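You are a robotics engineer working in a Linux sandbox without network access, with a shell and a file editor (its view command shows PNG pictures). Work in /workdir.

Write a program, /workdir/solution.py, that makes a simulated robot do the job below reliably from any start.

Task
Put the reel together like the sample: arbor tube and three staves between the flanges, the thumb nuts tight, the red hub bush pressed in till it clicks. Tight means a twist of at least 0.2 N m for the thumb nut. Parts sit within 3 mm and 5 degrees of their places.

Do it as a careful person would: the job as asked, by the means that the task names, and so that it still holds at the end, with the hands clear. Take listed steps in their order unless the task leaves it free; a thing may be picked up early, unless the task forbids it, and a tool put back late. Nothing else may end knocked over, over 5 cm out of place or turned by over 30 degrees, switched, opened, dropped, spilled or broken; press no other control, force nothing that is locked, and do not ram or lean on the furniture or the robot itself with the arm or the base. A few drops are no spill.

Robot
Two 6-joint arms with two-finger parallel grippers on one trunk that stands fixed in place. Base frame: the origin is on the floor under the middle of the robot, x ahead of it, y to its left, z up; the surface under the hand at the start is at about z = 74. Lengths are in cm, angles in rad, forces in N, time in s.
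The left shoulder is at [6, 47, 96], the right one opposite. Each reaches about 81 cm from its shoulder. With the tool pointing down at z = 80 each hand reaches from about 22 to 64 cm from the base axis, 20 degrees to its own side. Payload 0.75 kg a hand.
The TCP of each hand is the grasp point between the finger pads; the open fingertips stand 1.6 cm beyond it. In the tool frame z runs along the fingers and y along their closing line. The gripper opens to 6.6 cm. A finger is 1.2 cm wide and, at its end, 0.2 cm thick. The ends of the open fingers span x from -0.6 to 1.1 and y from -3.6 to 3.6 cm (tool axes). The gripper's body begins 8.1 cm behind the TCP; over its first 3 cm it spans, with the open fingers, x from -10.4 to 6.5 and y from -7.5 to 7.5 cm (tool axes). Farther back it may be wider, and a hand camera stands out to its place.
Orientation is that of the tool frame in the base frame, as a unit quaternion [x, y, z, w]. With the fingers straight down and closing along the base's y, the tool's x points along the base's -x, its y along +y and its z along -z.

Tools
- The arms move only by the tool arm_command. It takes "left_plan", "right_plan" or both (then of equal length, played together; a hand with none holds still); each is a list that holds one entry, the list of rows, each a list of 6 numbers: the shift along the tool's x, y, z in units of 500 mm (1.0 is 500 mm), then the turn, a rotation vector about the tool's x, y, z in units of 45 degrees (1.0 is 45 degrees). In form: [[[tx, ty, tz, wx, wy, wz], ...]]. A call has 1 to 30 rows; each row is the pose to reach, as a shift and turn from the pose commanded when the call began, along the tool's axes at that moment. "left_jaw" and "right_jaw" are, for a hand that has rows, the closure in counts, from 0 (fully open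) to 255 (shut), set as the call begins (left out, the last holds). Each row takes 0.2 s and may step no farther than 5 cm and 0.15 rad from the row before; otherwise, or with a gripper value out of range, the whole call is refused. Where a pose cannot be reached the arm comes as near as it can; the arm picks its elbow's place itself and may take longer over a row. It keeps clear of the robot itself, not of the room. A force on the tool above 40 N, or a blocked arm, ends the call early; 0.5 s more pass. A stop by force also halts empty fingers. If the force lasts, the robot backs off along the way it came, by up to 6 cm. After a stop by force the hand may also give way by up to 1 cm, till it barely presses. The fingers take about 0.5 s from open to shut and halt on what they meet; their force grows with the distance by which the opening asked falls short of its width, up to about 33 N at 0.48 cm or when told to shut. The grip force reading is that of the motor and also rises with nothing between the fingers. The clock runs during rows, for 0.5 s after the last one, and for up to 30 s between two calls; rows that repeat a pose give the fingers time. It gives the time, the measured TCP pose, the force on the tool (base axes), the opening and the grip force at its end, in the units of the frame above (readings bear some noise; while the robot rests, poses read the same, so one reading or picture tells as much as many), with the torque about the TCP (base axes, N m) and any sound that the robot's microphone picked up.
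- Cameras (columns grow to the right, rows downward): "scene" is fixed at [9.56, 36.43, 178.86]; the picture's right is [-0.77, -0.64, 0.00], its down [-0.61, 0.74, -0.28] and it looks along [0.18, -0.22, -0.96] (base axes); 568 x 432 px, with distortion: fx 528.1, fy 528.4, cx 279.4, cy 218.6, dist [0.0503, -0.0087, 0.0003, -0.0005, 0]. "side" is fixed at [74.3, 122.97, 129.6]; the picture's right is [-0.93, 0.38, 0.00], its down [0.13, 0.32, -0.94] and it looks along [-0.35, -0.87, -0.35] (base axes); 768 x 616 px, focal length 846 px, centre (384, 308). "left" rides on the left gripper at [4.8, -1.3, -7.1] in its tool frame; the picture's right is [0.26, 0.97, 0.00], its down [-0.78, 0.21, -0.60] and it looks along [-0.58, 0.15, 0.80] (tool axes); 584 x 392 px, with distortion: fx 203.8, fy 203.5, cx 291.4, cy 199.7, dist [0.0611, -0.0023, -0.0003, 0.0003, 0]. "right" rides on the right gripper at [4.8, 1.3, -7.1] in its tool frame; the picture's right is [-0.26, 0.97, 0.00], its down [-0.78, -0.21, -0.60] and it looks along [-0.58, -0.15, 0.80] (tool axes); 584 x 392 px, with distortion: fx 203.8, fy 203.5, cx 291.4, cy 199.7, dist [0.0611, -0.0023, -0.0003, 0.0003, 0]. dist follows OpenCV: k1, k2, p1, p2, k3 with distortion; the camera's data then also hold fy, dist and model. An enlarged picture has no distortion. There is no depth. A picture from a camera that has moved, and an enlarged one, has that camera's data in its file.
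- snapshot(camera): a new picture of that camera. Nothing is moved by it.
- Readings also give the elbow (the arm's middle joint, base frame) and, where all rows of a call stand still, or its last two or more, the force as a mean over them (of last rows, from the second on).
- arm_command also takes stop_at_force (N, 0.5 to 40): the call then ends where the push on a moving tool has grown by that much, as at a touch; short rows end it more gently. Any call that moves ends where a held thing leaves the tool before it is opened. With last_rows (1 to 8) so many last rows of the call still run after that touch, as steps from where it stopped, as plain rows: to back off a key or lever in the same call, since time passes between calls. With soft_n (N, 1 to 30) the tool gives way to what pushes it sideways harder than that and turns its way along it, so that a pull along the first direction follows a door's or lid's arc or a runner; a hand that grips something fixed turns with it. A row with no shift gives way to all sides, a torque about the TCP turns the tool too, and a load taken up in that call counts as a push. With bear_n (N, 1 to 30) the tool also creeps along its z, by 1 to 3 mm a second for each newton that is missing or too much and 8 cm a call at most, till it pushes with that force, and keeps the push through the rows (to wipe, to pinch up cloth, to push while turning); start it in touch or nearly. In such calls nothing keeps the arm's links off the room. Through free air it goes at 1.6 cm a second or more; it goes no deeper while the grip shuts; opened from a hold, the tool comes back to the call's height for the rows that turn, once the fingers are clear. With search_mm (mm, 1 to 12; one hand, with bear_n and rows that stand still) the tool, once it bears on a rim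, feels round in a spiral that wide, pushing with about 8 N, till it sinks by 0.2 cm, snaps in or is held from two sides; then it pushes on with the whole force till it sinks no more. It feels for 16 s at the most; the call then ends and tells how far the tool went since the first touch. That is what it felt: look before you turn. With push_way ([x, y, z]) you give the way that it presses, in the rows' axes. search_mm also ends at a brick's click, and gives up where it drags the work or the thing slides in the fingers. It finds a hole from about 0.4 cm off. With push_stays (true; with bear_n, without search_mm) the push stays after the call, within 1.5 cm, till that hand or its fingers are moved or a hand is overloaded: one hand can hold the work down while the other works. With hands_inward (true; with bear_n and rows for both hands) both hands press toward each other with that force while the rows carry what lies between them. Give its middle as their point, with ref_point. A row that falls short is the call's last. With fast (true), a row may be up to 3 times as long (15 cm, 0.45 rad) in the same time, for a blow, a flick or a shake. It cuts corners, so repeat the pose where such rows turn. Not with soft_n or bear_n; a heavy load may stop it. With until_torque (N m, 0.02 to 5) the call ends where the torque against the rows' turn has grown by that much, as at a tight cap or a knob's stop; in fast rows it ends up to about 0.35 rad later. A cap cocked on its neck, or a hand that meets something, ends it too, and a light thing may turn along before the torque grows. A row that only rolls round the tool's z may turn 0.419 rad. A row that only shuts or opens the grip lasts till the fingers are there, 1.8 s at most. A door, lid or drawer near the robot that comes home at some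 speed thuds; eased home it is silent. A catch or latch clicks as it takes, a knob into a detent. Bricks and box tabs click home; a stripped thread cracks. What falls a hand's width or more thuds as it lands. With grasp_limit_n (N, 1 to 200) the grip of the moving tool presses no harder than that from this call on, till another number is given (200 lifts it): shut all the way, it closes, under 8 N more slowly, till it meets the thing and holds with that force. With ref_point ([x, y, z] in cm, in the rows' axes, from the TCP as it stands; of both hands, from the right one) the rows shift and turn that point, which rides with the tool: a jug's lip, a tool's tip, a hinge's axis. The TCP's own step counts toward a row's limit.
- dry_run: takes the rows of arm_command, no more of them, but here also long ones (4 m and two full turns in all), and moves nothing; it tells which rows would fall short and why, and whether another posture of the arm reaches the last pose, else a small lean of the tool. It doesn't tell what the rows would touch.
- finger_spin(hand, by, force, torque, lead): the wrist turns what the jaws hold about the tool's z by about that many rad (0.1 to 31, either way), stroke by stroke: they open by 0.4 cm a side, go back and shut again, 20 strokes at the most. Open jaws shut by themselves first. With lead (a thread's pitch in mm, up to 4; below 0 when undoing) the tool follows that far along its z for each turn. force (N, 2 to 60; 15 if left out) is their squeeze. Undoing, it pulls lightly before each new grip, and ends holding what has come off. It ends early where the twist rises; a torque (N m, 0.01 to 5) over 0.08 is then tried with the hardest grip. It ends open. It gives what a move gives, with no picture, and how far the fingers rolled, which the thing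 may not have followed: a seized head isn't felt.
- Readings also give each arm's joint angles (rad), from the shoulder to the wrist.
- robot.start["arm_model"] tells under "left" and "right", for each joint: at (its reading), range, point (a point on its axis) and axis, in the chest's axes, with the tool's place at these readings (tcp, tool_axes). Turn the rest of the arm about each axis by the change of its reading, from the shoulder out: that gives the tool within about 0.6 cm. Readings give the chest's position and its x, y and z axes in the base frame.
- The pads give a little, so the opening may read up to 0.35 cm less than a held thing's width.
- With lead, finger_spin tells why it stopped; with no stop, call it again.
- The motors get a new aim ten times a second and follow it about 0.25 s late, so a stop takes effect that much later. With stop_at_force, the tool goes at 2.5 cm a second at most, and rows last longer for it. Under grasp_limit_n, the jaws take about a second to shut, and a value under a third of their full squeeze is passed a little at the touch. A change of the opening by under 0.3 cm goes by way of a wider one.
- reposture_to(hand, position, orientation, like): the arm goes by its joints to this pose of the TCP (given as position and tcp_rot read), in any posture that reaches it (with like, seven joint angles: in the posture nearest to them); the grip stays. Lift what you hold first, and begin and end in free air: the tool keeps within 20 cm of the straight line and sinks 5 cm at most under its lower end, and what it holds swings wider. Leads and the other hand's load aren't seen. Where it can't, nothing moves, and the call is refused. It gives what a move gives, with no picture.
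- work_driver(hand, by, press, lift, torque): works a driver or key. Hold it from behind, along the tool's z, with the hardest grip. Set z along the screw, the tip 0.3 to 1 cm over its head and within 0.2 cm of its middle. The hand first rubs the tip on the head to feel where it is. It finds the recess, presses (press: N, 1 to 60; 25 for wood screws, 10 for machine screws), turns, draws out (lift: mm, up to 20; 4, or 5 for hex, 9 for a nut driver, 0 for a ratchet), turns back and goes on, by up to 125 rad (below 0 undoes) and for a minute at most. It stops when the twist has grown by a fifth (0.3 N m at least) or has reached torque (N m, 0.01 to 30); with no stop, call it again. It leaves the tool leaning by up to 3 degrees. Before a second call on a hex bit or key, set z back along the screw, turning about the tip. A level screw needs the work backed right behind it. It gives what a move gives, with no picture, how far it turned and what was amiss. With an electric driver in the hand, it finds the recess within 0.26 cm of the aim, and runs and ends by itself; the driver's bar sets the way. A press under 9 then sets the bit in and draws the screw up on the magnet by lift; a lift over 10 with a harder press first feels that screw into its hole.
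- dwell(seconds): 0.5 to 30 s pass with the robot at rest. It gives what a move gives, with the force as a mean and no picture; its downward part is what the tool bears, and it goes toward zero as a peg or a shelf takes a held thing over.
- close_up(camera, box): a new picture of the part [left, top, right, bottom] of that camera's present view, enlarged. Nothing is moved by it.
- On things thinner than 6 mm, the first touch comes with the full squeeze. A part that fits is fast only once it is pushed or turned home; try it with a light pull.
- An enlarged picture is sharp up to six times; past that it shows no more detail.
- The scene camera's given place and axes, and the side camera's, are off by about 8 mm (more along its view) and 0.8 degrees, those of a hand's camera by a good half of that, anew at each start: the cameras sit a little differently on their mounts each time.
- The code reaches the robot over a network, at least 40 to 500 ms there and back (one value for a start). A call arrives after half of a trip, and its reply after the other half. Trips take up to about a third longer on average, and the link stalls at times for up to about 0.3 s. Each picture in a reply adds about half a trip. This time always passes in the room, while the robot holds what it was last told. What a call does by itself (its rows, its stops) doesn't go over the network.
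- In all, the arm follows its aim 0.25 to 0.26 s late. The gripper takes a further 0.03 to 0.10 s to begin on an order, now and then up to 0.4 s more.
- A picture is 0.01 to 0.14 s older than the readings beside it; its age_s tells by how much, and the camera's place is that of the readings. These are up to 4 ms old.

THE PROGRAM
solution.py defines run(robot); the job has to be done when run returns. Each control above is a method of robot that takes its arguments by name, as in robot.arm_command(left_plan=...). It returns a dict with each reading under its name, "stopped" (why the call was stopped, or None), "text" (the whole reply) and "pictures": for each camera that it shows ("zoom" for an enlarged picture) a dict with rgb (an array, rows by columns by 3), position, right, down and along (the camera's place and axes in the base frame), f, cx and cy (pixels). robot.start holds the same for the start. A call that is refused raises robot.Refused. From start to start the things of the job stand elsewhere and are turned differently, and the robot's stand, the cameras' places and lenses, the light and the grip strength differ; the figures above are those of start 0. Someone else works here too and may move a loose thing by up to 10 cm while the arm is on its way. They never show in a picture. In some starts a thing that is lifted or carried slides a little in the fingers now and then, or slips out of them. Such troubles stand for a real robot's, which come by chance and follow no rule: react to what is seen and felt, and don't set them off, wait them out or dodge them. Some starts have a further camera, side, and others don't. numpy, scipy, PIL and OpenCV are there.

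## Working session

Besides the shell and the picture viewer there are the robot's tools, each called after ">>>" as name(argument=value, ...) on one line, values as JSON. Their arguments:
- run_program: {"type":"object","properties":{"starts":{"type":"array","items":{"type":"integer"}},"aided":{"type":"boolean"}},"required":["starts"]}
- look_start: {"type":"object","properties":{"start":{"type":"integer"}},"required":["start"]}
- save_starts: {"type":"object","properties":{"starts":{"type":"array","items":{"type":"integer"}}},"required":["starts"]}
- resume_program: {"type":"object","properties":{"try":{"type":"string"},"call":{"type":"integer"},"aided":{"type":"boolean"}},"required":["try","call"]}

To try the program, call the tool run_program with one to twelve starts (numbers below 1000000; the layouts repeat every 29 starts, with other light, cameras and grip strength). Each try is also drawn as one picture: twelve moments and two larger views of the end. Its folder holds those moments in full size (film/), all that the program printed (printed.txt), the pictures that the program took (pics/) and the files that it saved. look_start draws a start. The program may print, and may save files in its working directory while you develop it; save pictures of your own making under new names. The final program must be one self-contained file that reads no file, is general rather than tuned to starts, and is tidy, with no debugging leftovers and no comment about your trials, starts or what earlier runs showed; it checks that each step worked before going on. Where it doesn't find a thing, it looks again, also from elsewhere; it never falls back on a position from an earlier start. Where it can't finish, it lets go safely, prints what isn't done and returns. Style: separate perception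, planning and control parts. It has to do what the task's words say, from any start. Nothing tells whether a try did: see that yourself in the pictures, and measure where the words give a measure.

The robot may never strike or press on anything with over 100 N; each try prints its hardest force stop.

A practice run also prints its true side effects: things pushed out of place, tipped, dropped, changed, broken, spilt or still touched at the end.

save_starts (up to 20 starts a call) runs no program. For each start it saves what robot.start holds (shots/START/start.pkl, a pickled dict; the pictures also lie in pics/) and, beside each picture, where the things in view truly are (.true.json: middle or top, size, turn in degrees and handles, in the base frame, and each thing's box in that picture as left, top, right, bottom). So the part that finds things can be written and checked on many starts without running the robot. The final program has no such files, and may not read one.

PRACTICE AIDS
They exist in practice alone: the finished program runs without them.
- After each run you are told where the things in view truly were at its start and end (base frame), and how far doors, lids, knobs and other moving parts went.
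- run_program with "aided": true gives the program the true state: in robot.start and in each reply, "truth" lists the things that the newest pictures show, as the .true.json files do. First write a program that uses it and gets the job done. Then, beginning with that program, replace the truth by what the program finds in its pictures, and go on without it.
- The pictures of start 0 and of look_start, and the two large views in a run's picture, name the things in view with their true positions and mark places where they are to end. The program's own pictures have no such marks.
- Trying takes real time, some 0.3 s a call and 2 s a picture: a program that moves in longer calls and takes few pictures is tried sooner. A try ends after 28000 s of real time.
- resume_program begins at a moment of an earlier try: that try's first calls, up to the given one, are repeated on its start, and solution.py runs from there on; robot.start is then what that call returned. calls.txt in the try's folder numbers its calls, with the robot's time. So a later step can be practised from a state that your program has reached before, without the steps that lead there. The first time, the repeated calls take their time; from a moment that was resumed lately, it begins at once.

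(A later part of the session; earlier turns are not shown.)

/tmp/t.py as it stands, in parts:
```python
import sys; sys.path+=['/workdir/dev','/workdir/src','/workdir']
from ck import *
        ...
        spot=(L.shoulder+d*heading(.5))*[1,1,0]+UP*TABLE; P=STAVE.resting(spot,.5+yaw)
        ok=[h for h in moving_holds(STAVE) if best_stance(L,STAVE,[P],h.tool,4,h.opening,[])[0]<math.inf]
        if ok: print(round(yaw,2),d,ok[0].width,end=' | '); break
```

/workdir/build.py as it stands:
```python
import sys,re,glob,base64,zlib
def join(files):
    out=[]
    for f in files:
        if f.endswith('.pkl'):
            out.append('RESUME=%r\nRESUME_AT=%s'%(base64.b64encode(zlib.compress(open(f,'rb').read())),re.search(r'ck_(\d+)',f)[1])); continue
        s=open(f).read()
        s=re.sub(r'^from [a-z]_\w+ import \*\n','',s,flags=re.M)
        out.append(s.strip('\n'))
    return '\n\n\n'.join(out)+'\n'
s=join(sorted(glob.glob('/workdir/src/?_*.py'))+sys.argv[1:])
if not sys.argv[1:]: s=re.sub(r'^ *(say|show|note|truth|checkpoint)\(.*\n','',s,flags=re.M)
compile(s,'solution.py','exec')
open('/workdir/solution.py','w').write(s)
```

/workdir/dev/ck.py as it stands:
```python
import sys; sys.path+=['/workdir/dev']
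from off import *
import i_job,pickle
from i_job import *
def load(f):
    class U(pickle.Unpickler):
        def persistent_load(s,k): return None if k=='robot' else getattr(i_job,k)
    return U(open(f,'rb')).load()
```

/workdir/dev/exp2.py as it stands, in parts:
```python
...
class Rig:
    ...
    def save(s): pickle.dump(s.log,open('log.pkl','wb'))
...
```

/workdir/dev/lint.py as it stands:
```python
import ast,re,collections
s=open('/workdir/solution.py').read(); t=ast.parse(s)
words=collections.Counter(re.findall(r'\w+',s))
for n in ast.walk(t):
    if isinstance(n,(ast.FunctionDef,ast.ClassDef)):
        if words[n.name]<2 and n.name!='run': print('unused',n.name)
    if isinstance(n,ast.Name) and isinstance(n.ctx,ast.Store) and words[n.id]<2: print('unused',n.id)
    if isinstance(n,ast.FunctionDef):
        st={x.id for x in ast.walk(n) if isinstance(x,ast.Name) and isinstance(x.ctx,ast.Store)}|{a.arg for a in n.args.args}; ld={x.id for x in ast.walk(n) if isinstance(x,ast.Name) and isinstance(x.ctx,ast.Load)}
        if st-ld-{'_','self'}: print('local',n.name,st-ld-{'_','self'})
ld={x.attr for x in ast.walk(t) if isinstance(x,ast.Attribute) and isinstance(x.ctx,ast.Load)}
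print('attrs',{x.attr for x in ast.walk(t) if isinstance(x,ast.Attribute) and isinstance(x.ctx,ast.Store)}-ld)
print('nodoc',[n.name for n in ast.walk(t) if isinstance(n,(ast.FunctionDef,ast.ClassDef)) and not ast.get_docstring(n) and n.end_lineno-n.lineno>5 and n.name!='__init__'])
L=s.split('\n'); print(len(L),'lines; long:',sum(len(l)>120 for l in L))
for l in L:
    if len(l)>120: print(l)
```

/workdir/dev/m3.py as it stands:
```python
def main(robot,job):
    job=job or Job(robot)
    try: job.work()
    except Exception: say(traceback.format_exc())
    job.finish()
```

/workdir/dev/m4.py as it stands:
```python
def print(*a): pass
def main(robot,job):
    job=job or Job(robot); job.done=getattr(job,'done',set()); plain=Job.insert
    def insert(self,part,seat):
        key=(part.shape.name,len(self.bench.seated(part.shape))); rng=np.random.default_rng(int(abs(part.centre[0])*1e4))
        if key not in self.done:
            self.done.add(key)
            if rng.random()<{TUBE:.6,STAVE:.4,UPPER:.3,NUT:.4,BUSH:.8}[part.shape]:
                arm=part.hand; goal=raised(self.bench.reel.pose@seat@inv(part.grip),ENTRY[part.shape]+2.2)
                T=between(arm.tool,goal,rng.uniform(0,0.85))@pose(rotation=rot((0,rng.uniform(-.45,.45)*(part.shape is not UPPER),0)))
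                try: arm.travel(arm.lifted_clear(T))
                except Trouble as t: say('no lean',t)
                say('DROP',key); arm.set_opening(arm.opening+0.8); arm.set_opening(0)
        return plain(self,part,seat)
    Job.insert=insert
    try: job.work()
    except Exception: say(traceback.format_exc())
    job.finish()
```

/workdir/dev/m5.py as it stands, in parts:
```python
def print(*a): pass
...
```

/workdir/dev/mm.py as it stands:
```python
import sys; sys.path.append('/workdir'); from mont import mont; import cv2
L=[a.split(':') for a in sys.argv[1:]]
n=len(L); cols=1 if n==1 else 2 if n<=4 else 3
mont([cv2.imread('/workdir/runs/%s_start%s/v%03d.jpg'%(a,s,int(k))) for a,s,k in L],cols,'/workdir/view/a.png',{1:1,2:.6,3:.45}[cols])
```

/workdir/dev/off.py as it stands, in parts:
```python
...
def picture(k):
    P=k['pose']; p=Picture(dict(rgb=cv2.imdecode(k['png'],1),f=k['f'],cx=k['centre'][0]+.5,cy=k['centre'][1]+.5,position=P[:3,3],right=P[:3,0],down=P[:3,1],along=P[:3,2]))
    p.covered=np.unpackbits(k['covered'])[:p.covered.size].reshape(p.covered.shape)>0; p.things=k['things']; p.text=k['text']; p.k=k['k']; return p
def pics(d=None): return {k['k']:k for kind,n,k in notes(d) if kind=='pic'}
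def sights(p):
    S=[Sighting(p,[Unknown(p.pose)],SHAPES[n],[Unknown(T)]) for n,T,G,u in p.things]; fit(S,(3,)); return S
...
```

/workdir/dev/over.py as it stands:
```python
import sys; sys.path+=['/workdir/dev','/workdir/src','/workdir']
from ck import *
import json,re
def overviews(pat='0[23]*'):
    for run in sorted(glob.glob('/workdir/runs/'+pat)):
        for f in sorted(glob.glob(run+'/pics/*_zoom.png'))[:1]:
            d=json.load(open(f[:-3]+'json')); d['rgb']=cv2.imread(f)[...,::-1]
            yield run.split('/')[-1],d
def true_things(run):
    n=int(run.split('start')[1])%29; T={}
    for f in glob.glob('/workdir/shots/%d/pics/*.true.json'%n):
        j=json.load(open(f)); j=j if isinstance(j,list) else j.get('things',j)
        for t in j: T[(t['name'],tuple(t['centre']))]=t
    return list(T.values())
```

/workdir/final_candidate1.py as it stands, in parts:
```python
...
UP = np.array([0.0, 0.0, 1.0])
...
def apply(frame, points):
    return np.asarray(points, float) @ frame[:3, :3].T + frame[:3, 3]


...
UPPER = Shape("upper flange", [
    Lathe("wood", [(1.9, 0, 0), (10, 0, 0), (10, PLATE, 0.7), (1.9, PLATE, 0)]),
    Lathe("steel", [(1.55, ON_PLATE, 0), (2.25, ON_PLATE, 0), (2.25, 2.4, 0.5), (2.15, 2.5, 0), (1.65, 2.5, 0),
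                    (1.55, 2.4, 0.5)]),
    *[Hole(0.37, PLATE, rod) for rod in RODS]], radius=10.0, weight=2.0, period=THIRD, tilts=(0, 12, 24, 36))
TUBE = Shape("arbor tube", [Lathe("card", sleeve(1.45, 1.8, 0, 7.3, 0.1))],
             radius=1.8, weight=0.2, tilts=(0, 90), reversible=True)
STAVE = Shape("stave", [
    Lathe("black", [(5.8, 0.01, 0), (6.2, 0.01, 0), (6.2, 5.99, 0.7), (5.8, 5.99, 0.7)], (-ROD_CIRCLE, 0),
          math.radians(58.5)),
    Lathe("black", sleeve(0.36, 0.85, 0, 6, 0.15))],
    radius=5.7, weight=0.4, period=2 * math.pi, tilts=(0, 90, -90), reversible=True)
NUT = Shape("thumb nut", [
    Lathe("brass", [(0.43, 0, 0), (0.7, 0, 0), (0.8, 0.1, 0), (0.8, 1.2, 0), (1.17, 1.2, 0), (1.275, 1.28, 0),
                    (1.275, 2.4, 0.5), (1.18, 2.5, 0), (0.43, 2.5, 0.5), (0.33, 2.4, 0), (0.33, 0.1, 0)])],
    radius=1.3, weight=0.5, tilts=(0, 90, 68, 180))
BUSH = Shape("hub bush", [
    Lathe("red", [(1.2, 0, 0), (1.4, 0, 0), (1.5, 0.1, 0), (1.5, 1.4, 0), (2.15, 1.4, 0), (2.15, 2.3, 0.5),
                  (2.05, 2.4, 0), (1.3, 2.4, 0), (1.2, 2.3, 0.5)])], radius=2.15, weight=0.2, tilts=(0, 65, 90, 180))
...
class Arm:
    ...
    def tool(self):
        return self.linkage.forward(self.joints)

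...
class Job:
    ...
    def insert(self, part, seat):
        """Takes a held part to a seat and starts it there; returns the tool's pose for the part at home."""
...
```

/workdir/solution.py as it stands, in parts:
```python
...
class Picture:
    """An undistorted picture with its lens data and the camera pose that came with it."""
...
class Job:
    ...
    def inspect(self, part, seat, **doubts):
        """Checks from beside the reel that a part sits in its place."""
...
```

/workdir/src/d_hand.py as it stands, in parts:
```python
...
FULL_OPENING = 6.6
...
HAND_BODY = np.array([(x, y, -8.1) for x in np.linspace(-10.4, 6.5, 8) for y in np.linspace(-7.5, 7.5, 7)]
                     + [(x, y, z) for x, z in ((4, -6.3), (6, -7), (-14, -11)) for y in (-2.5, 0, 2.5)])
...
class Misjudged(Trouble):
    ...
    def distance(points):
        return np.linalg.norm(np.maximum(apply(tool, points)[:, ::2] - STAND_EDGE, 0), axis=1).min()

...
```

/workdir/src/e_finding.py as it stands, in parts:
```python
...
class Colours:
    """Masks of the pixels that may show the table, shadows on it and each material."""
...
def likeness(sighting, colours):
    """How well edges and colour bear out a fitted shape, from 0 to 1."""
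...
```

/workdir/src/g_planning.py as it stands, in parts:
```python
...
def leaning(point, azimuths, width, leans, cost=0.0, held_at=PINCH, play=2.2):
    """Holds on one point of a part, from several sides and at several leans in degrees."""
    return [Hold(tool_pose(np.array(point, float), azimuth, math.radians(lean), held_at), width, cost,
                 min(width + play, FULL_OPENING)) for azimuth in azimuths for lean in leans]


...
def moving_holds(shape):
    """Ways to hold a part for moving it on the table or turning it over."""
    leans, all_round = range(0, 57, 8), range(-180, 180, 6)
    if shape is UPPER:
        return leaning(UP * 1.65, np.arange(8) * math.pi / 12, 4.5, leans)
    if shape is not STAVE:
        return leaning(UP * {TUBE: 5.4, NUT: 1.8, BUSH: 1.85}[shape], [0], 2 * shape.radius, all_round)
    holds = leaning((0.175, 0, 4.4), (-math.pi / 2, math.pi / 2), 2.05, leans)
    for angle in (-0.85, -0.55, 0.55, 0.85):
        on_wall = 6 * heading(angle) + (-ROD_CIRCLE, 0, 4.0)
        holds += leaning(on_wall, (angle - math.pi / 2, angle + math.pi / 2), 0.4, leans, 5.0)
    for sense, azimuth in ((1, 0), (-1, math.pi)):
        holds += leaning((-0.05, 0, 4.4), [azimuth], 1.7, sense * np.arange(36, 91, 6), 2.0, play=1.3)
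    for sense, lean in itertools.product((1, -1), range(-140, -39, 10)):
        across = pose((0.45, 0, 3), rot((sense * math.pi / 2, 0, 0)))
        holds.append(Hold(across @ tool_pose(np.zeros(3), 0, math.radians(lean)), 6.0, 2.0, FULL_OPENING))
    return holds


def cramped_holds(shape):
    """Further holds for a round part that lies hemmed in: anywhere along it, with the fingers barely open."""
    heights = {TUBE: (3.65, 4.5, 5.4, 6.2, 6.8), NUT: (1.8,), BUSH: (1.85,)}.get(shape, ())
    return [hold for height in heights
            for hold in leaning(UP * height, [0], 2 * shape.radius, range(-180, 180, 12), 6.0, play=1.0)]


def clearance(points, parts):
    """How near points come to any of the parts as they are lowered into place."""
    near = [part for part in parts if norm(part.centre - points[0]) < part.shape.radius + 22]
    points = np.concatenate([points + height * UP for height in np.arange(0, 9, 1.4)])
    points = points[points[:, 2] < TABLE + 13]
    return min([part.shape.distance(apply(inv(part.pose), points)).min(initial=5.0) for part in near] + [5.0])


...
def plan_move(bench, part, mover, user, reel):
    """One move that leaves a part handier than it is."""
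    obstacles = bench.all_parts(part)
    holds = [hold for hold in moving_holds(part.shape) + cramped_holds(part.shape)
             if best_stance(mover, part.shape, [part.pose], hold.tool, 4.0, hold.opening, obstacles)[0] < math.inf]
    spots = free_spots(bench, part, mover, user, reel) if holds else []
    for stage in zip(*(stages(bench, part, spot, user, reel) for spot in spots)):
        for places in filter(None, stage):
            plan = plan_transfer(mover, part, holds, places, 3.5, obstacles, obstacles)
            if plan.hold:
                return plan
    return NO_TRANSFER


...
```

```bash
cd /workdir && cat > /tmp/e.py <<'E'
import sys; sys.path.insert(0,'/workdir'); from sub import *
cut('src/g_planning.py','def cramped_holds','def clearance','''def makeshift_holds(shape):
    """Holds for when no other will do: askew on a stave far off, barely open on a round part that is hemmed in."""
    if shape is STAVE:
        return leaning((0.175, 0, 4.6), (-1.97, 1.97), 2.25, (40, 48, 56), 10.0)
    heights = {TUBE: (3.65, 4.5, 5.4, 6.2, 6.8), NUT: (1.8,), BUSH: (1.85,), UPPER: ()}[shape]
    return [hold for height in heights
            for hold in leaning(UP * height, [0], 2 * shape.radius, range(-180, 180, 12), 10.0, play=1.0)]


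''')
sub('src/g_planning.py','cramped_holds(part','makeshift_holds(part')
E
python /tmp/e.py; sed -i 's/ok=\[h for h in moving_holds(STAVE) if/ok=[h for h in moving_holds(STAVE)+makeshift_holds(STAVE) if/' /tmp/t.py; python /tmp/t.py | tail -1; python build.py dev/devkit.py dev/m3.py runs/037_start211/ck_279.pkl
```

```text
0.0 74.0 1.7 | 0.35 74.0 0.4 | 0.7 77.0 0.4 | 1.05 77.0 0.4 | 1.4 75.0 0.4 | 1.75 74.0 2.05 | 2.1 74.0 2.25 | 2.45 72.0 2.25 | 2.8 70.0 0.4 | 3.15 68.0 0.4 | 
```

>>> resume_program(try="037_start211", call=279, aided=true)

```text
start 211: the program ran to its end; ended at 1469 s after 476 calls; force stops 0; side effects: none; picture: runs/038_start211/film.png
truly, at the start (base frame, cm): lower reel flange middle [49.4, -2.5, 78.6], turned -90.0 degrees; arbor tube middle [31.4, -16.5, 77.6], turned 106.0 degrees; upper reel flange middle [46.4, 28.6, 75.3], turned -48.0 degrees; barrel stave middle [44.9, -21.3, 77.0], turned -108.0 degrees; barrel stave middle [60.1, -18.5, 77.0], turned -86.0 degrees; barrel stave middle [57.9, -37.8, 77.0], turned 123.0 degrees; hub bush middle [32.0, 1.1, 75.2], turned -102.0 degrees; thumb nut middle [44.3, -30.7, 75.2], turned -4.0 degrees; thumb nut middle [36.7, -31.3, 75.2], turned -70.0 degrees; thumb nut middle [38.3, -37.0, 75.2], turned 19.0 degrees
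truly, at the end (base frame, cm): lower reel flange middle [37.3, -7.1, 78.6], turned -98.0 degrees; arbor tube middle [37.3, -7.1, 78.0], turned 119.0 degrees; upper reel flange middle [37.3, -7.1, 82.1], turned -98.0 degrees; barrel stave middle [41.9, -7.7, 77.9], turned -8.0 degrees; barrel stave middle [34.4, -10.8, 77.9], turned -128.0 degrees; barrel stave middle [35.6, -2.8, 77.9], turned 112.0 degrees; hub bush middle [37.3, -7.1, 83.3], turned -96.0 degrees; thumb nut middle [42.3, -7.8, 83.0], turned 2.0 degrees; thumb nut middle [34.2, -11.0, 83.0], turned -83.0 degrees; thumb nut middle [35.4, -2.5, 83.0], turned -18.0 degrees
```

```bash
cd /workdir && ./L | grep -v "TRUE\|STOCK\|find" | head -22 | cut -c1-120; ./L | grep -E "Error|RESULT|TROUBLE" | cut -c1-120; python build.py dev/devkit.py dev/m3.py runs/037_start203/ck_368.pkl
```

```text
/workdir/runs/038_start211
[280] CHECKPOINT 6 True
[283] v1 reel 0.92 [ 0.053 -0.105 0.812 0.002 0.011 -0.002] [0.96, 0.88, 0.88, 0.86]
[284] v2 reel 0.94 [0.092 0.061 0.595 0.004 0.014 0. ] [0.97, 0.97, 0.9, 0.88]
[290] move stave 0.0 0.0 [ 57. -37. 74.] 2.05
[293] v3 refresh stave 0.82 [ 0.06 -0.05 -0.1 -0. -0. 0.02]
[296] v4 refresh stave 0.87 [-0.31 0.04 0.09 -0. 0. -0. ]
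[297] grasp miss [ 0.04 -0.02 0.14]
[298] width 1.96 2.05 30.5
[301] v5 grip 0.51 [-0.438 -0.004 -0.32 -0.008 -0.13 0.189]
[306] v6 refresh stave 0.84 [ 0.65 -0.51 -0.14 -0. 0. 0.26]
[308] v7 refresh stave 0.88 [-0.18 -0.01 -0.01 0. -0. -0.01]
[311] v8 refresh stave 0.90 [-0.01 0.03 0.05 -0. 0. -0. ]
[312] grasp miss [-0.02 0.01 -0.13]
[313] width 1.94 2.05 30.4
[316] v9 reel 0.87 [-0.075 -0.033 -0.401 -0.001 0.002 -0.001] [0.91, 0.87, 0.9, 0.88]
[316] v10 grip 0.88 [ 0.024 -0.017 -0.053 0.002 0.01 -0.002]
[318] v11 reel 0.86 [-0.024 0.152 0.051 0.001 0. -0.003] [0.9, 0.91, 0.89, 0.83]
[318] v12 grip 0.75 [ 0.104 -0.041 0.172 -0.002 -0.029 0.034]
[321] over [-0.04 -0.03 -0.43]
[322] down [0.06 0.13 0.88] [-2.3, -2.0, -1.0]
[323] v13 reel 0.89 [-0.006 -0.137 -0.017 -0.001 -0. 0.001] [0.92, 0.97, 0.92, 0.84]
[755] RESULT []
```

>>> resume_program(try="037_start203", call=368, aided=true)

```text
start 203: the program ran to its end; ended at 1765 s after 617 calls; force stops 0; side effects: none; picture: runs/039_start203/film.png
truly, at the start (base frame, cm): lower reel flange middle [41.3, 9.5, 78.6], turned -82.0 degrees; arbor tube middle [23.6, -10.0, 77.6], turned -43.0 degrees; upper reel flange middle [36.0, 42.5, 75.3], turned -92.0 degrees; barrel stave middle [54.3, -7.7, 77.0], turned -85.0 degrees; barrel stave middle [40.8, -16.0, 77.0], turned -103.0 degrees; barrel stave middle [40.9, -27.2, 77.0], turned -45.0 degrees; hub bush middle [25.5, 25.8, 75.2], turned -106.0 degrees; thumb nut middle [31.5, -6.7, 75.2], turned -93.0 degrees; thumb nut middle [30.6, -13.1, 75.2], turned 64.0 degrees; thumb nut middle [30.6, -21.9, 75.2], turned -120.0 degrees
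truly, at the end (base frame, cm): lower reel flange middle [28.8, -1.7, 78.6], turned -114.0 degrees; arbor tube middle [28.8, -1.8, 78.0], turned 96.0 degrees; upper reel flange middle [28.8, -1.8, 82.1], turned -114.0 degrees; barrel stave middle [25.1, -4.4, 77.9], turned -143.0 degrees; barrel stave middle [28.3, 2.8, 77.9], turned 97.0 degrees; barrel stave middle [33.0, -3.5, 77.9], turned -23.0 degrees; hub bush middle [28.8, -1.8, 83.3], turned -159.0 degrees; thumb nut middle [24.7, -4.7, 83.0], turned -131.0 degrees; thumb nut middle [28.2, 3.3, 83.0], turned 57.0 degrees; thumb nut middle [33.3, -3.7, 83.0], turned -158.0 degrees
```

```bash
cd /workdir && ./L | grep -v "TRUE\|STOCK\|find" | head -22 | cut -c1-120; ./L | grep -E "Error|RESULT|TROUBLE" | cut -c1-120
```

```text
/workdir/runs/039_start203
[369] CHECKPOINT 6 True
[372] v1 reel 0.92 [ 0.028 0.281 1.21 0.002 -0.006 0.001] [0.94, 0.81, 0.91, 0.97]
[373] v2 reel 0.89 [ 0.173 0.071 1.029 0.003 -0.007 0.001] [0.88, 0.92, 0.9, 0.92]
[379] move stave 0.0 0.0 [ 49. -18. 74.] 0.4
[382] v3 refresh stave 0.89 [-0.48 0.25 -0.17 -0. 0. -0.01]
[385] v4 refresh stave 0.05 [-0.01 0.05 -0.06 -0. -0. 0. ]
[385] rival 0.16062823629290351
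[385] TROUBLE the stave is not where it was
[386] CHECKPOINT 6 True
[393] v5 reel 0.91 [ 0.135 0.051 0.844 0.002 -0.006 0. ] [0.95, 0.84, 0.88, 0.91]
[394] v6 reel 0.89 [ 0.183 0.076 1.059 0.003 -0.007 0. ] [0.88, 0.93, 0.89, 0.92]
[400] move stave 0.0 0.0 [ 49. -18. 74.] 0.4
[403] v7 refresh stave 0.88 [-0.5 0.24 -0.19 0. 0. -0.01]
[407] v8 refresh stave 0.03 [ 0.05 0.06 -0.05 -0. -0. 0. ]
[407] rival 0.056073108858573265
[407] TROUBLE the stave is not where it was
[408] CHECKPOINT 6 True
[415] v9 reel 0.91 [ 0.13 0.048 0.842 0.002 -0.006 -0. ] [0.95, 0.83, 0.88, 0.91]
[416] v10 reel 0.89 [ 0.175 0.073 1.033 0.003 -0.007 0. ] [0.87, 0.92, 0.9, 0.93]
[422] move stave 0.0 0.0 [ 49. -18. 74.] 0.4
[425] v11 refresh stave 0.90 [-0.48 0.23 -0.2 0. 0. -0.01]
[385] TROUBLE the stave is not where it was
[407] TROUBLE the stave is not where it was
[428] TROUBLE the stave is not where it was
[985] RESULT []
```

```bash
cd /workdir && cp final_candidate1.py solution.py; python dev/mm.py 039:203:3 039:203:4; ./L | grep -E "move|refresh|width" | sed -n 8,14p | cut -c1-100; grep -n "^def likeness" -A22 src/e_finding.py
```

```text
[425] v11 refresh stave 0.90 [-0.48 0.23 -0.2 0. 0. -0.01]
[428] v12 refresh stave 0.06 [ 0. 0.07 -0.01 -0. -0. 0. ]
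[443] move stave 0.0 0.0 [ 49. -18. 74.] 2.25
[446] v15 refresh stave 0.84 [-0.47 0.22 -0.2 -0. 0. -0.01]
[449] v16 refresh stave 0.88 [-0.04 0.01 0.06 -0. 0. 0.02]
[453] width 2.01 2.25 22.5
[462] v18 refresh stave 0.88 [ 0.02 0.18 -0.11 -0. 0. 0.03]
70:def likeness(sighting, colours):
71-    """How well edges and colour bear out a fitted shape, from 0 to 1."""
72-    if len(sighting.miss) < 12:
73-        return 0.0
74-    pixels, across = sighting.outline(sighting.in_camera())
75-    rim = (sighting.edges[:, 10] > 0) & (sighting.edges[:, 12] == MATERIALS.index(sighting.shape.material))
76-    coloured = share_in(colours.masks[sighting.shape.material], sighting.picture, (pixels - 2.5 * across)[rim])
77-    return support([sighting]) * min(1.0, coloured / 0.6)
78-
79-
80-def bystanders(picture, parts):
81-    """Sightings that only serve to hide what lies behind them."""
82-    return [Sighting(picture, [Unknown(picture.pose)], part.shape, [Unknown(part.pose)], used=False) for part in parts]
83-
84-
85-def resting_sighting(picture, shape, place, rise=0.3):
86-    """A sighting of a part that may slide and turn; unless it stands on the table, it may lie askew too."""
87-    foot = pose(apply(place, shape.middle))
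88-    turns = shape.period or abs(place[2, 2]) < 0.99
89-    tip = 0.004 if place[2, 2] > 0.999 and place[2, 3] < TABLE + 0.6 else 0.06
90-    slide_link = Unknown(foot, (2, 2, rise), (tip, tip, 0.3 if turns else 0))
91-    return Sighting(picture, [Unknown(picture.pose)], shape, [slide_link, Unknown(inv(foot) @ place)])
92-
```

View /workdir/view/a.png

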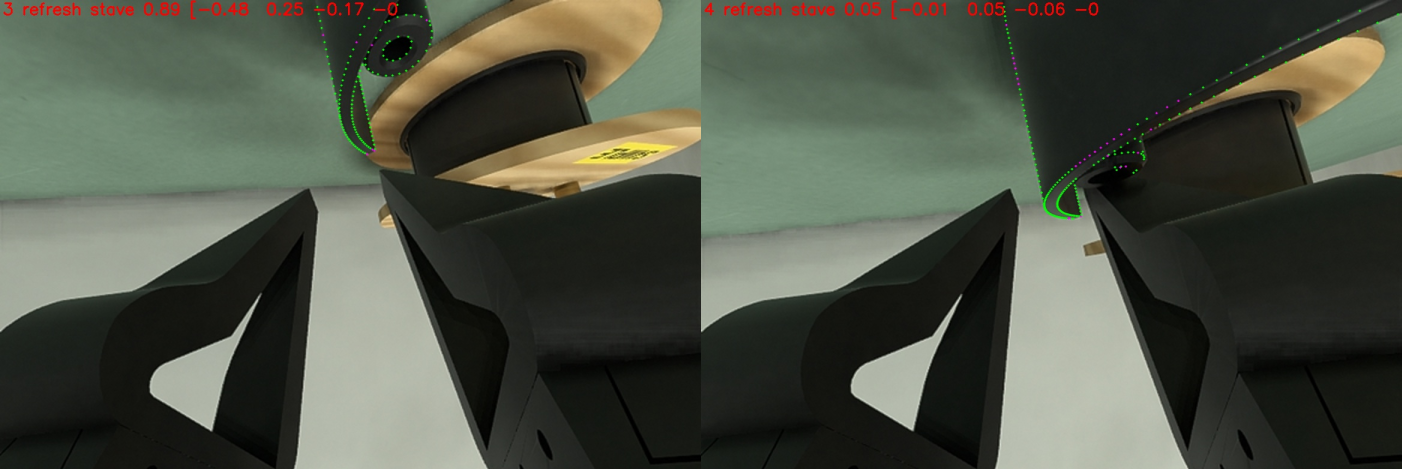

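```bash
cd /workdir && sed -n 20,68p src/e_finding.py
```

```text
    def standing(self):
        return (abs(self.pose[2, 2]) if self.shape.reversible else self.pose[2, 2]) > 0.99

    @property
    def loose(self):
        return self.grip is None and self.seat is None


class Colours:
    """Masks of the pixels that may show the table, shadows on it and each material."""

    def __init__(self, picture):
        red, green, blue = np.moveaxis(picture.tones, 2, 0)
        greenness, warmth = green - (red + blue) / 2, red - blue
        greenish = (greenness > 0.04) & (green > red + 0.03) & (np.abs(warmth) < 0.15)
        if greenish.sum() < 100:
            greenish = ~picture.covered
        warmth = warmth - np.clip(np.median(warmth[greenish]), -0.1, 0.1)
        light = green - np.median(green[greenish])
        usual = np.median(greenness[greenish])
        self.table = (greenness > 0.55 * usual) & (np.abs(warmth) < 0.1) & (light > -0.6)
        self.shadow = (greenness > 0.7 * usual) & (np.abs(warmth) < 0.14) & (light < -0.28)
        ruddy = (red - green > 0.2) & (red - green > 2.2 * (green - blue))
        warm = (warmth > 0.14) & ~ruddy
        masks = {"red": ruddy, "wood": warm & (light > -0.3), "black": (light < -0.28) & ~warm & ~ruddy,
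                 "card": warm & (red - green > 0.06), "brass": warm | ((light > 0.2) & ~self.table & ~ruddy)}
        self.masks = {name: mask & ~picture.covered for name, mask in masks.items()}


def opened(mask, size):
    size = max(int(size), 1) | 1
    return cv2.morphologyEx(mask.astype(np.uint8), cv2.MORPH_OPEN,
                            cv2.getStructuringElement(cv2.MORPH_ELLIPSE, (size, size))) > 0


def filled_hull(mask):
    """The convex hull of a mask's large patches."""
    _, labels, stats, _ = cv2.connectedComponentsWithStats(opened(mask, 7).astype(np.uint8))
    result = np.zeros(mask.shape, np.uint8)
    if len(stats) > 1:
        large = 1 + np.flatnonzero(stats[1:, -1] > 0.2 * stats[1:, -1].max())
        cv2.fillConvexPoly(result, cv2.convexHull(cv2.findNonZero(np.isin(labels, large).astype(np.uint8))), 1)
    return result > 0


def share_in(mask, picture, pixels):
    column, row = np.rint(pixels[picture.shows(pixels, 0)]).astype(int).T
    return mask[row, column].sum() / (len(row) + 1)
```

```bash
cd /workdir && cat > /tmp/t4.py <<'E'
import sys; sys.path+=['/workdir/dev','/workdir/src','/workdir']
from ck import *
out=[]
for run in ['039']+[r.split('/')[-1] for r in sorted(glob.glob('/workdir/runs/034_*'))[:6]]:
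    for k,v in pics(run).items():
        if v['text'].startswith('refresh'):
            p=picture(v); out.append(likeness(sights(p)[0],Colours(p)))
np.save(sys.argv[1],out)
E
python /tmp/t4.py /tmp/a.npy; cat > /tmp/e.py <<'E'
import sys; sys.path.insert(0,'/workdir'); from sub import *
sub('src/e_finding.py','''            greenish = ~picture.covered
''','''            greenish = ~picture.covered
        else:
            greenish &= greenness > 0.5 * np.percentile(greenness[greenish], 85)
''')
sub('src/g_planning.py','''6.0, 2.0, FULL_OPENING))
    return holds
''','''6.0, 2.0, FULL_OPENING))
    return [hold for hold in holds if shape.distance(apply(hold.tool, HAND_BODY)).min() > 1.2]
''')
E
python - <<'E'
import sys; sys.path+=['/workdir/dev','/workdir/src','/workdir']
from ck import *
print([(h.width,round(math.degrees(math.acos(-h.tool[2,2]))),round(float(STAVE.distance(apply(h.tool,HAND_BODY)).min()),1)) for h in moving_holds(STAVE)+makeshift_holds(STAVE) if STAVE.distance(apply(h.tool,HAND_BODY)).min()<1.6])
E
python /tmp/e.py; python /tmp/t4.py /tmp/b.npy; python -c "
import numpy as np; a,b=np.load('/tmp/a.npy'),np.load('/tmp/b.npy'); m=abs(a-b)>.02; print(len(a),a[m].round(2),b[m].round(2))"; grep -n "def stage\|def overviews" dev/over.py dev/reg.py; head -30 dev/reg.py | cut -c1-160
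```

```text
[]
176 [0.05 0.03 0.06] [0.84 0.78 0.82]
dev/over.py:4:def overviews(pat='0[23]*'):
# regression of view_reel on recorded pictures: reg.py run [pattern]
import sys; sys.path+=['/workdir/dev','/workdir/src','/workdir']
from off import *
from multiprocessing import Pool
def bench_of(p):
    b=Bench(); G=p.things[0][2]; b.reel=Part(LOWER,G); held=None
    for n,T,g,u in p.things[1:]:
        q=Part(SHAPES[n],T)
        if u: q.seat=inv(G)@g; b.parts.append(q)
        else: held=q
    return b,held
def one(k):
    p=picture(k); b,held=bench_of(p); SHOWN.clear()
    b.view_grip=lambda pic,part: Sighting(pic,[Unknown(pic.pose)],part.shape,[Unknown(part.pose)])
    try: T=b.view_reel(p,held,2.0,0.2)
    except Trouble: T=chained(SHOWN[-1][1][0].place)
    d=gap(T,p.things[0][1]); return k['k'],k['text'][:60],d,SHOWN[-1][2][:60]
if __name__=='__main__':
  for r in sys.argv[1:]:
    K=[k for k in pics(r).values() if k['text'].startswith('reel')]
    with Pool(8) as P: R=P.map(one,K)
    print(r,len(R))
    for n,t,d,t2 in R:
        if norm(d[:3])>0.15 or abs(d[5])>0.03: print(n,' '.join(t.split()),'->',' '.join(t2.split()))
```

```bash
cd /workdir && cat > /tmp/e.py <<'E'
import sys; sys.path.insert(0,'/workdir'); from sub import *
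sub('src/g_planning.py','''    return [hold for hold in holds if shape.distance(apply(hold.tool, HAND_BODY)).min() > 1.2]
''','''    return holds
''')
E
python /tmp/e.py; cat > /tmp/t5.py <<'E'
import sys; sys.path+=['/workdir/dev','/workdir/src','/workdir']
from ck import *
import inspect,json
src=inspect.getsource(Colours).replace("greenish &= greenness > 0.5 * np.percentile(greenness[greenish], 85)","pass").replace('class Colours','class Old'); exec(src)
D=[]
for f in sorted(glob.glob('runs/03[0-7]_*/pics/000_scene.json')):
    d=json.load(open(f)); d['rgb']=cv2.imread(f[:-4]+'png')[...,::-1]; p=Picture(d); a,b=Colours(p),Old(p)
    D.append([(a.table^b.table).mean(),max((a.masks[k]^b.masks[k]).mean() for k in a.masks)])
print(len(D),np.max(D,0))
E
python /tmp/t5.py; python build.py && python dev/lint.py && cp solution.py final_candidate2.py; python build.py dev/devkit.py dev/m4.py
```

```text
60 [0.001 0.019]
local hides {'eye'}
local hides {'eye'}
attrs set()
nodoc ['edges']
2209 lines; long: 0
```

>>> run_program(starts=[206,215,221,223,226,229], aided=true)

```text
start 206: the program ran to its end; ended at 1224 s after 555 calls; force stops 0; side effects: none; picture: runs/040_start206/film.png
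truly, at the start (base frame, cm): lower reel flange middle [53.5, 1.4, 78.6], turned -104.0 degrees; arbor tube middle [45.8, -16.2, 77.6], turned -71.0 degrees; upper reel flange middle [49.5, 32.7, 75.3], turned -83.0 degrees; barrel stave middle [66.8, -18.3, 77.0], turned -92.0 degrees; barrel stave middle [50.9, -24.5, 77.0], turned -116.0 degrees; barrel stave middle [46.4, -32.2, 77.0], turned -95.0 degrees; hub bush middle [37.0, 8.9, 75.2], turned -90.0 degrees; thumb nut middle [36.2, -9.9, 75.2], turned 173.0 degrees; thumb nut middle [39.2, -26.9, 75.2], turned -31.0 degrees; thumb nut middle [38.6, -37.7, 75.2], turned -139.0 degrees
truly, at the end (base frame, cm): lower reel flange middle [42.9, -9.4, 78.6], turned -107.0 degrees; arbor tube middle [42.9, -9.4, 78.1], turned -128.0 degrees; upper reel flange middle [43.0, -9.3, 82.1], turned -106.0 degrees; barrel stave middle [39.6, -12.5, 77.9], turned -137.0 degrees; barrel stave middle [47.3, -10.7, 77.9], turned -17.0 degrees; barrel stave middle [41.8, -4.9, 77.9], turned 104.0 degrees; hub bush middle [37.0, 8.9, 75.2], turned -90.0 degrees; thumb nut middle [47.8, -40.8, 75.2], turned 143.0 degrees; thumb nut middle [39.2, -26.9, 75.2], turned -31.0 degrees; thumb nut middle [38.6, -37.7, 75.2], turned -139.0 degrees

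start 215: the program ran to its end; ended at 1914 s after 937 calls; force stops 0; side effects: none; picture: runs/040_start215/film.png
truly, at the start (base frame, cm): lower reel flange middle [52.0, -0.6, 78.6], turned -94.0 degrees; arbor tube middle [37.0, -18.7, 77.6], turned -57.0 degrees; upper reel flange middle [50.8, 28.8, 75.3], turned -54.0 degrees; barrel stave middle [48.0, -16.7, 77.0], turned 97.0 degrees; barrel stave middle [62.6, -15.4, 77.0], turned -82.0 degrees; barrel stave middle [57.9, -33.5, 77.0], turned 112.0 degrees; hub bush middle [33.8, 21.4, 75.2], turned -75.0 degrees; thumb nut middle [44.3, -26.8, 75.2], turned -91.0 degrees; thumb nut middle [33.7, -27.6, 75.2], turned -97.0 degrees; thumb nut middle [41.2, -32.4, 75.2], turned -105.0 degrees
truly, at the end (base frame, cm): lower reel flange middle [37.1, -5.8, 78.6], turned -137.0 degrees; arbor tube middle [37.1, -5.8, 78.1], turned 180.0 degrees; upper reel flange middle [37.1, -5.9, 82.1], turned -137.0 degrees; barrel stave middle [38.4, -1.4, 77.9], turned 72.0 degrees; barrel stave middle [40.1, -9.2, 77.9], turned -45.0 degrees; barrel stave middle [32.6, -6.9, 77.9], turned -167.0 degrees; hub bush middle [33.8, 21.4, 75.2], turned -75.0 degrees; thumb nut middle [40.5, -9.5, 83.0], turned -96.0 degrees; thumb nut middle [19.1, -5.3, 5.8], turned 97.0 degrees; thumb nut middle [32.2, -7.0, 83.0], turned -75.0 degrees

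start 221: the program ran to its end; ended at 1816 s after 852 calls; force stops 0; side effects: none; picture: runs/040_start221/film.png
truly, at the start (base frame, cm): lower reel flange middle [48.2, -2.7, 78.6], turned -88.0 degrees; arbor tube middle [33.5, -20.2, 77.6], turned 59.0 degrees; upper reel flange middle [46.9, 29.2, 75.3], turned -54.0 degrees; barrel stave middle [63.6, -17.6, 77.0], turned 106.0 degrees; barrel stave middle [46.9, -21.3, 77.0], turned -101.0 degrees; barrel stave middle [55.4, -34.5, 77.0], turned -115.0 degrees; hub bush middle [30.6, 6.8, 75.2], turned -89.0 degrees; thumb nut middle [37.2, -28.9, 75.2], turned -84.0 degrees; thumb nut middle [41.9, -28.9, 75.2], turned -78.0 degrees; thumb nut middle [35.1, -37.8, 75.2], turned -145.0 degrees
truly, at the end (base frame, cm): lower reel flange middle [38.2, -8.1, 78.6], turned -103.0 degrees; arbor tube middle [38.2, -8.1, 78.0], turned 48.0 degrees; upper reel flange middle [38.3, -8.1, 82.1], turned -103.0 degrees; barrel stave middle [36.9, -3.7, 77.9], turned 107.0 degrees; barrel stave middle [35.1, -11.6, 77.9], turned -133.0 degrees; barrel stave middle [42.8, -9.1, 77.9], turned -13.0 degrees; hub bush middle [38.3, -8.1, 83.3], turned -87.0 degrees; thumb nut middle [36.8, -3.3, 83.0], turned -107.0 degrees; thumb nut middle [43.1, -9.2, 83.0], turned -98.0 degrees; thumb nut middle [34.9, -11.8, 83.0], turned -143.0 degrees

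start 223: the program ran to its end; ended at 1687 s after 812 calls; force stops 0; side effects: none; picture: runs/040_start223/film.png
truly, at the start (base frame, cm): lower reel flange middle [50.8, 2.1, 78.6], turned 97.0 degrees; arbor tube middle [35.3, -7.8, 77.6], turned -83.0 degrees; upper reel flange middle [45.5, 25.9, 75.3], turned -99.0 degrees; barrel stave middle [49.5, -15.4, 77.0], turned -80.0 degrees; barrel stave middle [52.5, -25.5, 77.0], turned -105.0 degrees; barrel stave middle [46.0, -36.1, 77.0], turned -71.0 degrees; hub bush middle [32.7, 8.6, 75.2], turned -102.0 degrees; thumb nut middle [33.6, -23.1, 75.2], turned 26.0 degrees; thumb nut middle [27.4, -23.7, 75.2], turned -77.0 degrees; thumb nut middle [35.8, -30.1, 75.2], turned -113.0 degrees
truly, at the end (base frame, cm): lower reel flange middle [33.3, -9.0, 78.6], turned 99.0 degrees; arbor tube middle [33.3, -9.0, 78.1], turned -76.0 degrees; upper reel flange middle [33.3, -9.0, 82.1], turned -142.0 degrees; barrel stave middle [35.0, -4.7, 77.9], turned 69.0 degrees; barrel stave middle [36.2, -12.6, 77.9], turned -51.0 degrees; barrel stave middle [28.8, -9.7, 77.9], turned -171.0 degrees; hub bush middle [33.3, -9.0, 83.3], turned -19.0 degrees; thumb nut middle [36.4, -12.9, 83.0], turned -74.0 degrees; thumb nut middle [35.1, -4.3, 83.0], turned -81.0 degrees; thumb nut middle [28.3, -9.7, 83.0], turned -116.0 degrees

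start 226: the program ran to its end; ended at 1878 s after 956 calls; force stops 0; side effects: none; picture: runs/040_start226/film.png
truly, at the start (base frame, cm): lower reel flange middle [48.5, -8.8, 78.6], turned -81.0 degrees; arbor tube middle [30.4, -12.3, 77.6], turned 87.0 degrees; upper reel flange middle [47.5, 17.6, 75.3], turned -60.0 degrees; barrel stave middle [48.3, -25.7, 77.0], turned -72.0 degrees; barrel stave middle [61.8, -24.1, 77.0], turned -93.0 degrees; barrel stave middle [37.4, -41.8, 77.0], turned -103.0 degrees; hub bush middle [28.3, 1.4, 75.2], turned -62.0 degrees; thumb nut middle [36.6, -30.9, 75.2], turned -60.0 degrees; thumb nut middle [25.8, -27.0, 75.2], turned -107.0 degrees; thumb nut middle [25.4, -36.6, 75.2], turned -76.0 degrees
truly, at the end (base frame, cm): lower reel flange middle [37.8, -10.3, 78.6], turned -78.0 degrees; arbor tube middle [37.8, -10.3, 78.0], turned 12.0 degrees; upper reel flange middle [37.8, -10.3, 82.1], turned -78.0 degrees; barrel stave middle [34.7, -6.8, 77.9], turned 133.0 degrees; barrel stave middle [36.4, -14.6, 77.9], turned -106.0 degrees; barrel stave middle [42.3, -9.2, 77.9], turned 13.0 degrees; hub bush middle [28.3, 1.4, 75.2], turned -62.0 degrees; thumb nut middle [42.7, -9.2, 83.0], turned -68.0 degrees; thumb nut middle [31.2, -21.4, 75.2], turned -30.0 degrees; thumb nut middle [34.4, -6.6, 83.0], turned 144.0 degrees

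start 229: the program ran to its end; ended at 1458 s after 633 calls; force stops 0; side effects: none; picture: runs/040_start229/film.png
truly, at the start (base frame, cm): lower reel flange middle [43.0, 4.0, 78.6], turned -83.0 degrees; arbor tube middle [21.0, -4.3, 77.6], turned -108.0 degrees; upper reel flange middle [43.8, 31.7, 75.3], turned -78.0 degrees; barrel stave middle [43.5, -10.8, 77.0], turned -91.0 degrees; barrel stave middle [56.5, -14.7, 77.0], turned -99.0 degrees; barrel stave middle [40.5, -20.6, 77.0], turned -84.0 degrees; hub bush middle [23.5, 19.9, 75.2], turned -83.0 degrees; thumb nut middle [21.6, -14.5, 75.2], turned -127.0 degrees; thumb nut middle [22.7, -21.9, 75.2], turned -109.0 degrees; thumb nut middle [29.2, -22.0, 75.2], turned -97.0 degrees
truly, at the end (base frame, cm): lower reel flange middle [34.4, -6.4, 78.6], turned -84.0 degrees; arbor tube middle [34.4, -6.5, 78.0], turned -58.0 degrees; upper reel flange middle [34.4, -6.5, 82.1], turned -84.0 degrees; barrel stave middle [32.5, -10.5, 77.9], turned -114.0 degrees; barrel stave middle [31.6, -2.7, 77.9], turned 126.0 degrees; barrel stave middle [39.0, -5.9, 77.9], turned 5.0 degrees; hub bush middle [23.5, 19.9, 75.2], turned -83.0 degrees; thumb nut middle [31.5, -2.3, 83.0], turned -81.0 degrees; thumb nut middle [39.4, -5.9, 83.0], turned -71.0 degrees; thumb nut middle [33.1, -15.9, 83.0], turned -69.0 degrees
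```

```bash
cd /workdir && cp final_candidate2.py solution.py; for r in runs/040_*; do echo $r; grep -E "DROP|TROUBLE|RESULT|Error" $r/log.txt | grep -v "slipped out" | cut -c1-90 | uniq -f1 -c; done
```

```text
runs/040_start206
      1 [110] DROP ('arbor tube', 0)
      1 [167] DROP ('stave', 0)
      1 [222] DROP ('stave', 1)
      1 [342] TROUBLE the left arm stopped in row 3 (left hand): the held thing left the tool; the
      9 [370] TROUBLE the reel is not to be seen
      1 [555] RESULT ['fit the upper flange', 'fit the thumb nut', 'fit the thumb nut', 'fit the t
runs/040_start215
      1 [83] DROP ('arbor tube', 0)
      1 [255] DROP ('upper flange', 0)
      1 [281] TROUBLE the left arm stopped in row 10 (left hand): the held thing left the tool; th
      1 [305] TROUBLE the left arm stopped in row 8 (left hand): the held thing left the tool; the
      1 [340] TROUBLE the upper flange lies otherwise than it seemed
      1 [378] TROUBLE the right arm stopped in row 13 (right hand): the held thing left the tool; 
      3 [411] TROUBLE the thumb nut cannot be reached
      9 [691] TROUBLE the reel is not where it was
      1 [937] RESULT ['fit the thumb nut', 'fasten the thumb nut', 'fasten the thumb nut', 'fit th
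runs/040_start221
      1 [83] DROP ('arbor tube', 0)
      1 [128] TROUBLE the right arm stopped in row 12 (right hand): the held thing left the tool; 
      1 [182] DROP ('stave', 0)
      1 [322] TROUBLE the left arm stopped in row 9 (left hand): the held thing left the tool; the
      1 [476] TROUBLE the right arm stopped in row 6 (right hand): the held thing left the tool; t
      1 [779] DROP ('hub bush', 0)
      1 [793] TROUBLE the hub bush is not where it was
      1 [852] RESULT []
runs/040_start223
      1 [104] DROP ('arbor tube', 0)
      1 [157] DROP ('stave', 0)
      1 [297] DROP ('upper flange', 0)
      1 [348] DROP ('thumb nut', 0)
      1 [736] DROP ('hub bush', 0)
      1 [812] RESULT []
runs/040_start226
      1 [95] DROP ('arbor tube', 0)
      1 [127] TROUBLE the fingers missed the arbor tube
      1 [237] DROP ('stave', 1)
      2 [285] TROUBLE the stave is not where it was
      1 [321] TROUBLE the stave lies otherwise than it seemed
      1 [343] TROUBLE the stave is not where it was
      1 [366] DROP ('stave', 2)
      1 [445] TROUBLE the right arm stopped in row 14 (right hand): the held thing left the tool; 
      1 [547] DROP ('thumb nut', 0)
      1 [572] TROUBLE the right arm stopped in row 10 (right hand): the held thing left the tool; 
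      1 [697] DROP ('thumb nut', 1)
      1 [713] TROUBLE the thumb nut lies otherwise than it seemed
      1 [729] TROUBLE the right arm stopped in row 28 (right hand): the held thing left the tool; 
     10 [883] TROUBLE the thumb nut cannot be reached
      1 [956] RESULT ['fit the thumb nut', 'fasten the thumb nut', 'fasten the thumb nut', 'fit th
runs/040_start229
      1 [210] DROP ('upper flange', 0)
      1 [263] DROP ('thumb nut', 0)
      1 [503] TROUBLE the thumb nut cannot be reached
      9 [514] TROUBLE the thumb nut is not where it was
      1 [633] RESULT ['fit the thumb nut', 'fasten the thumb nut', 'fasten the thumb nut', 'fit th
```

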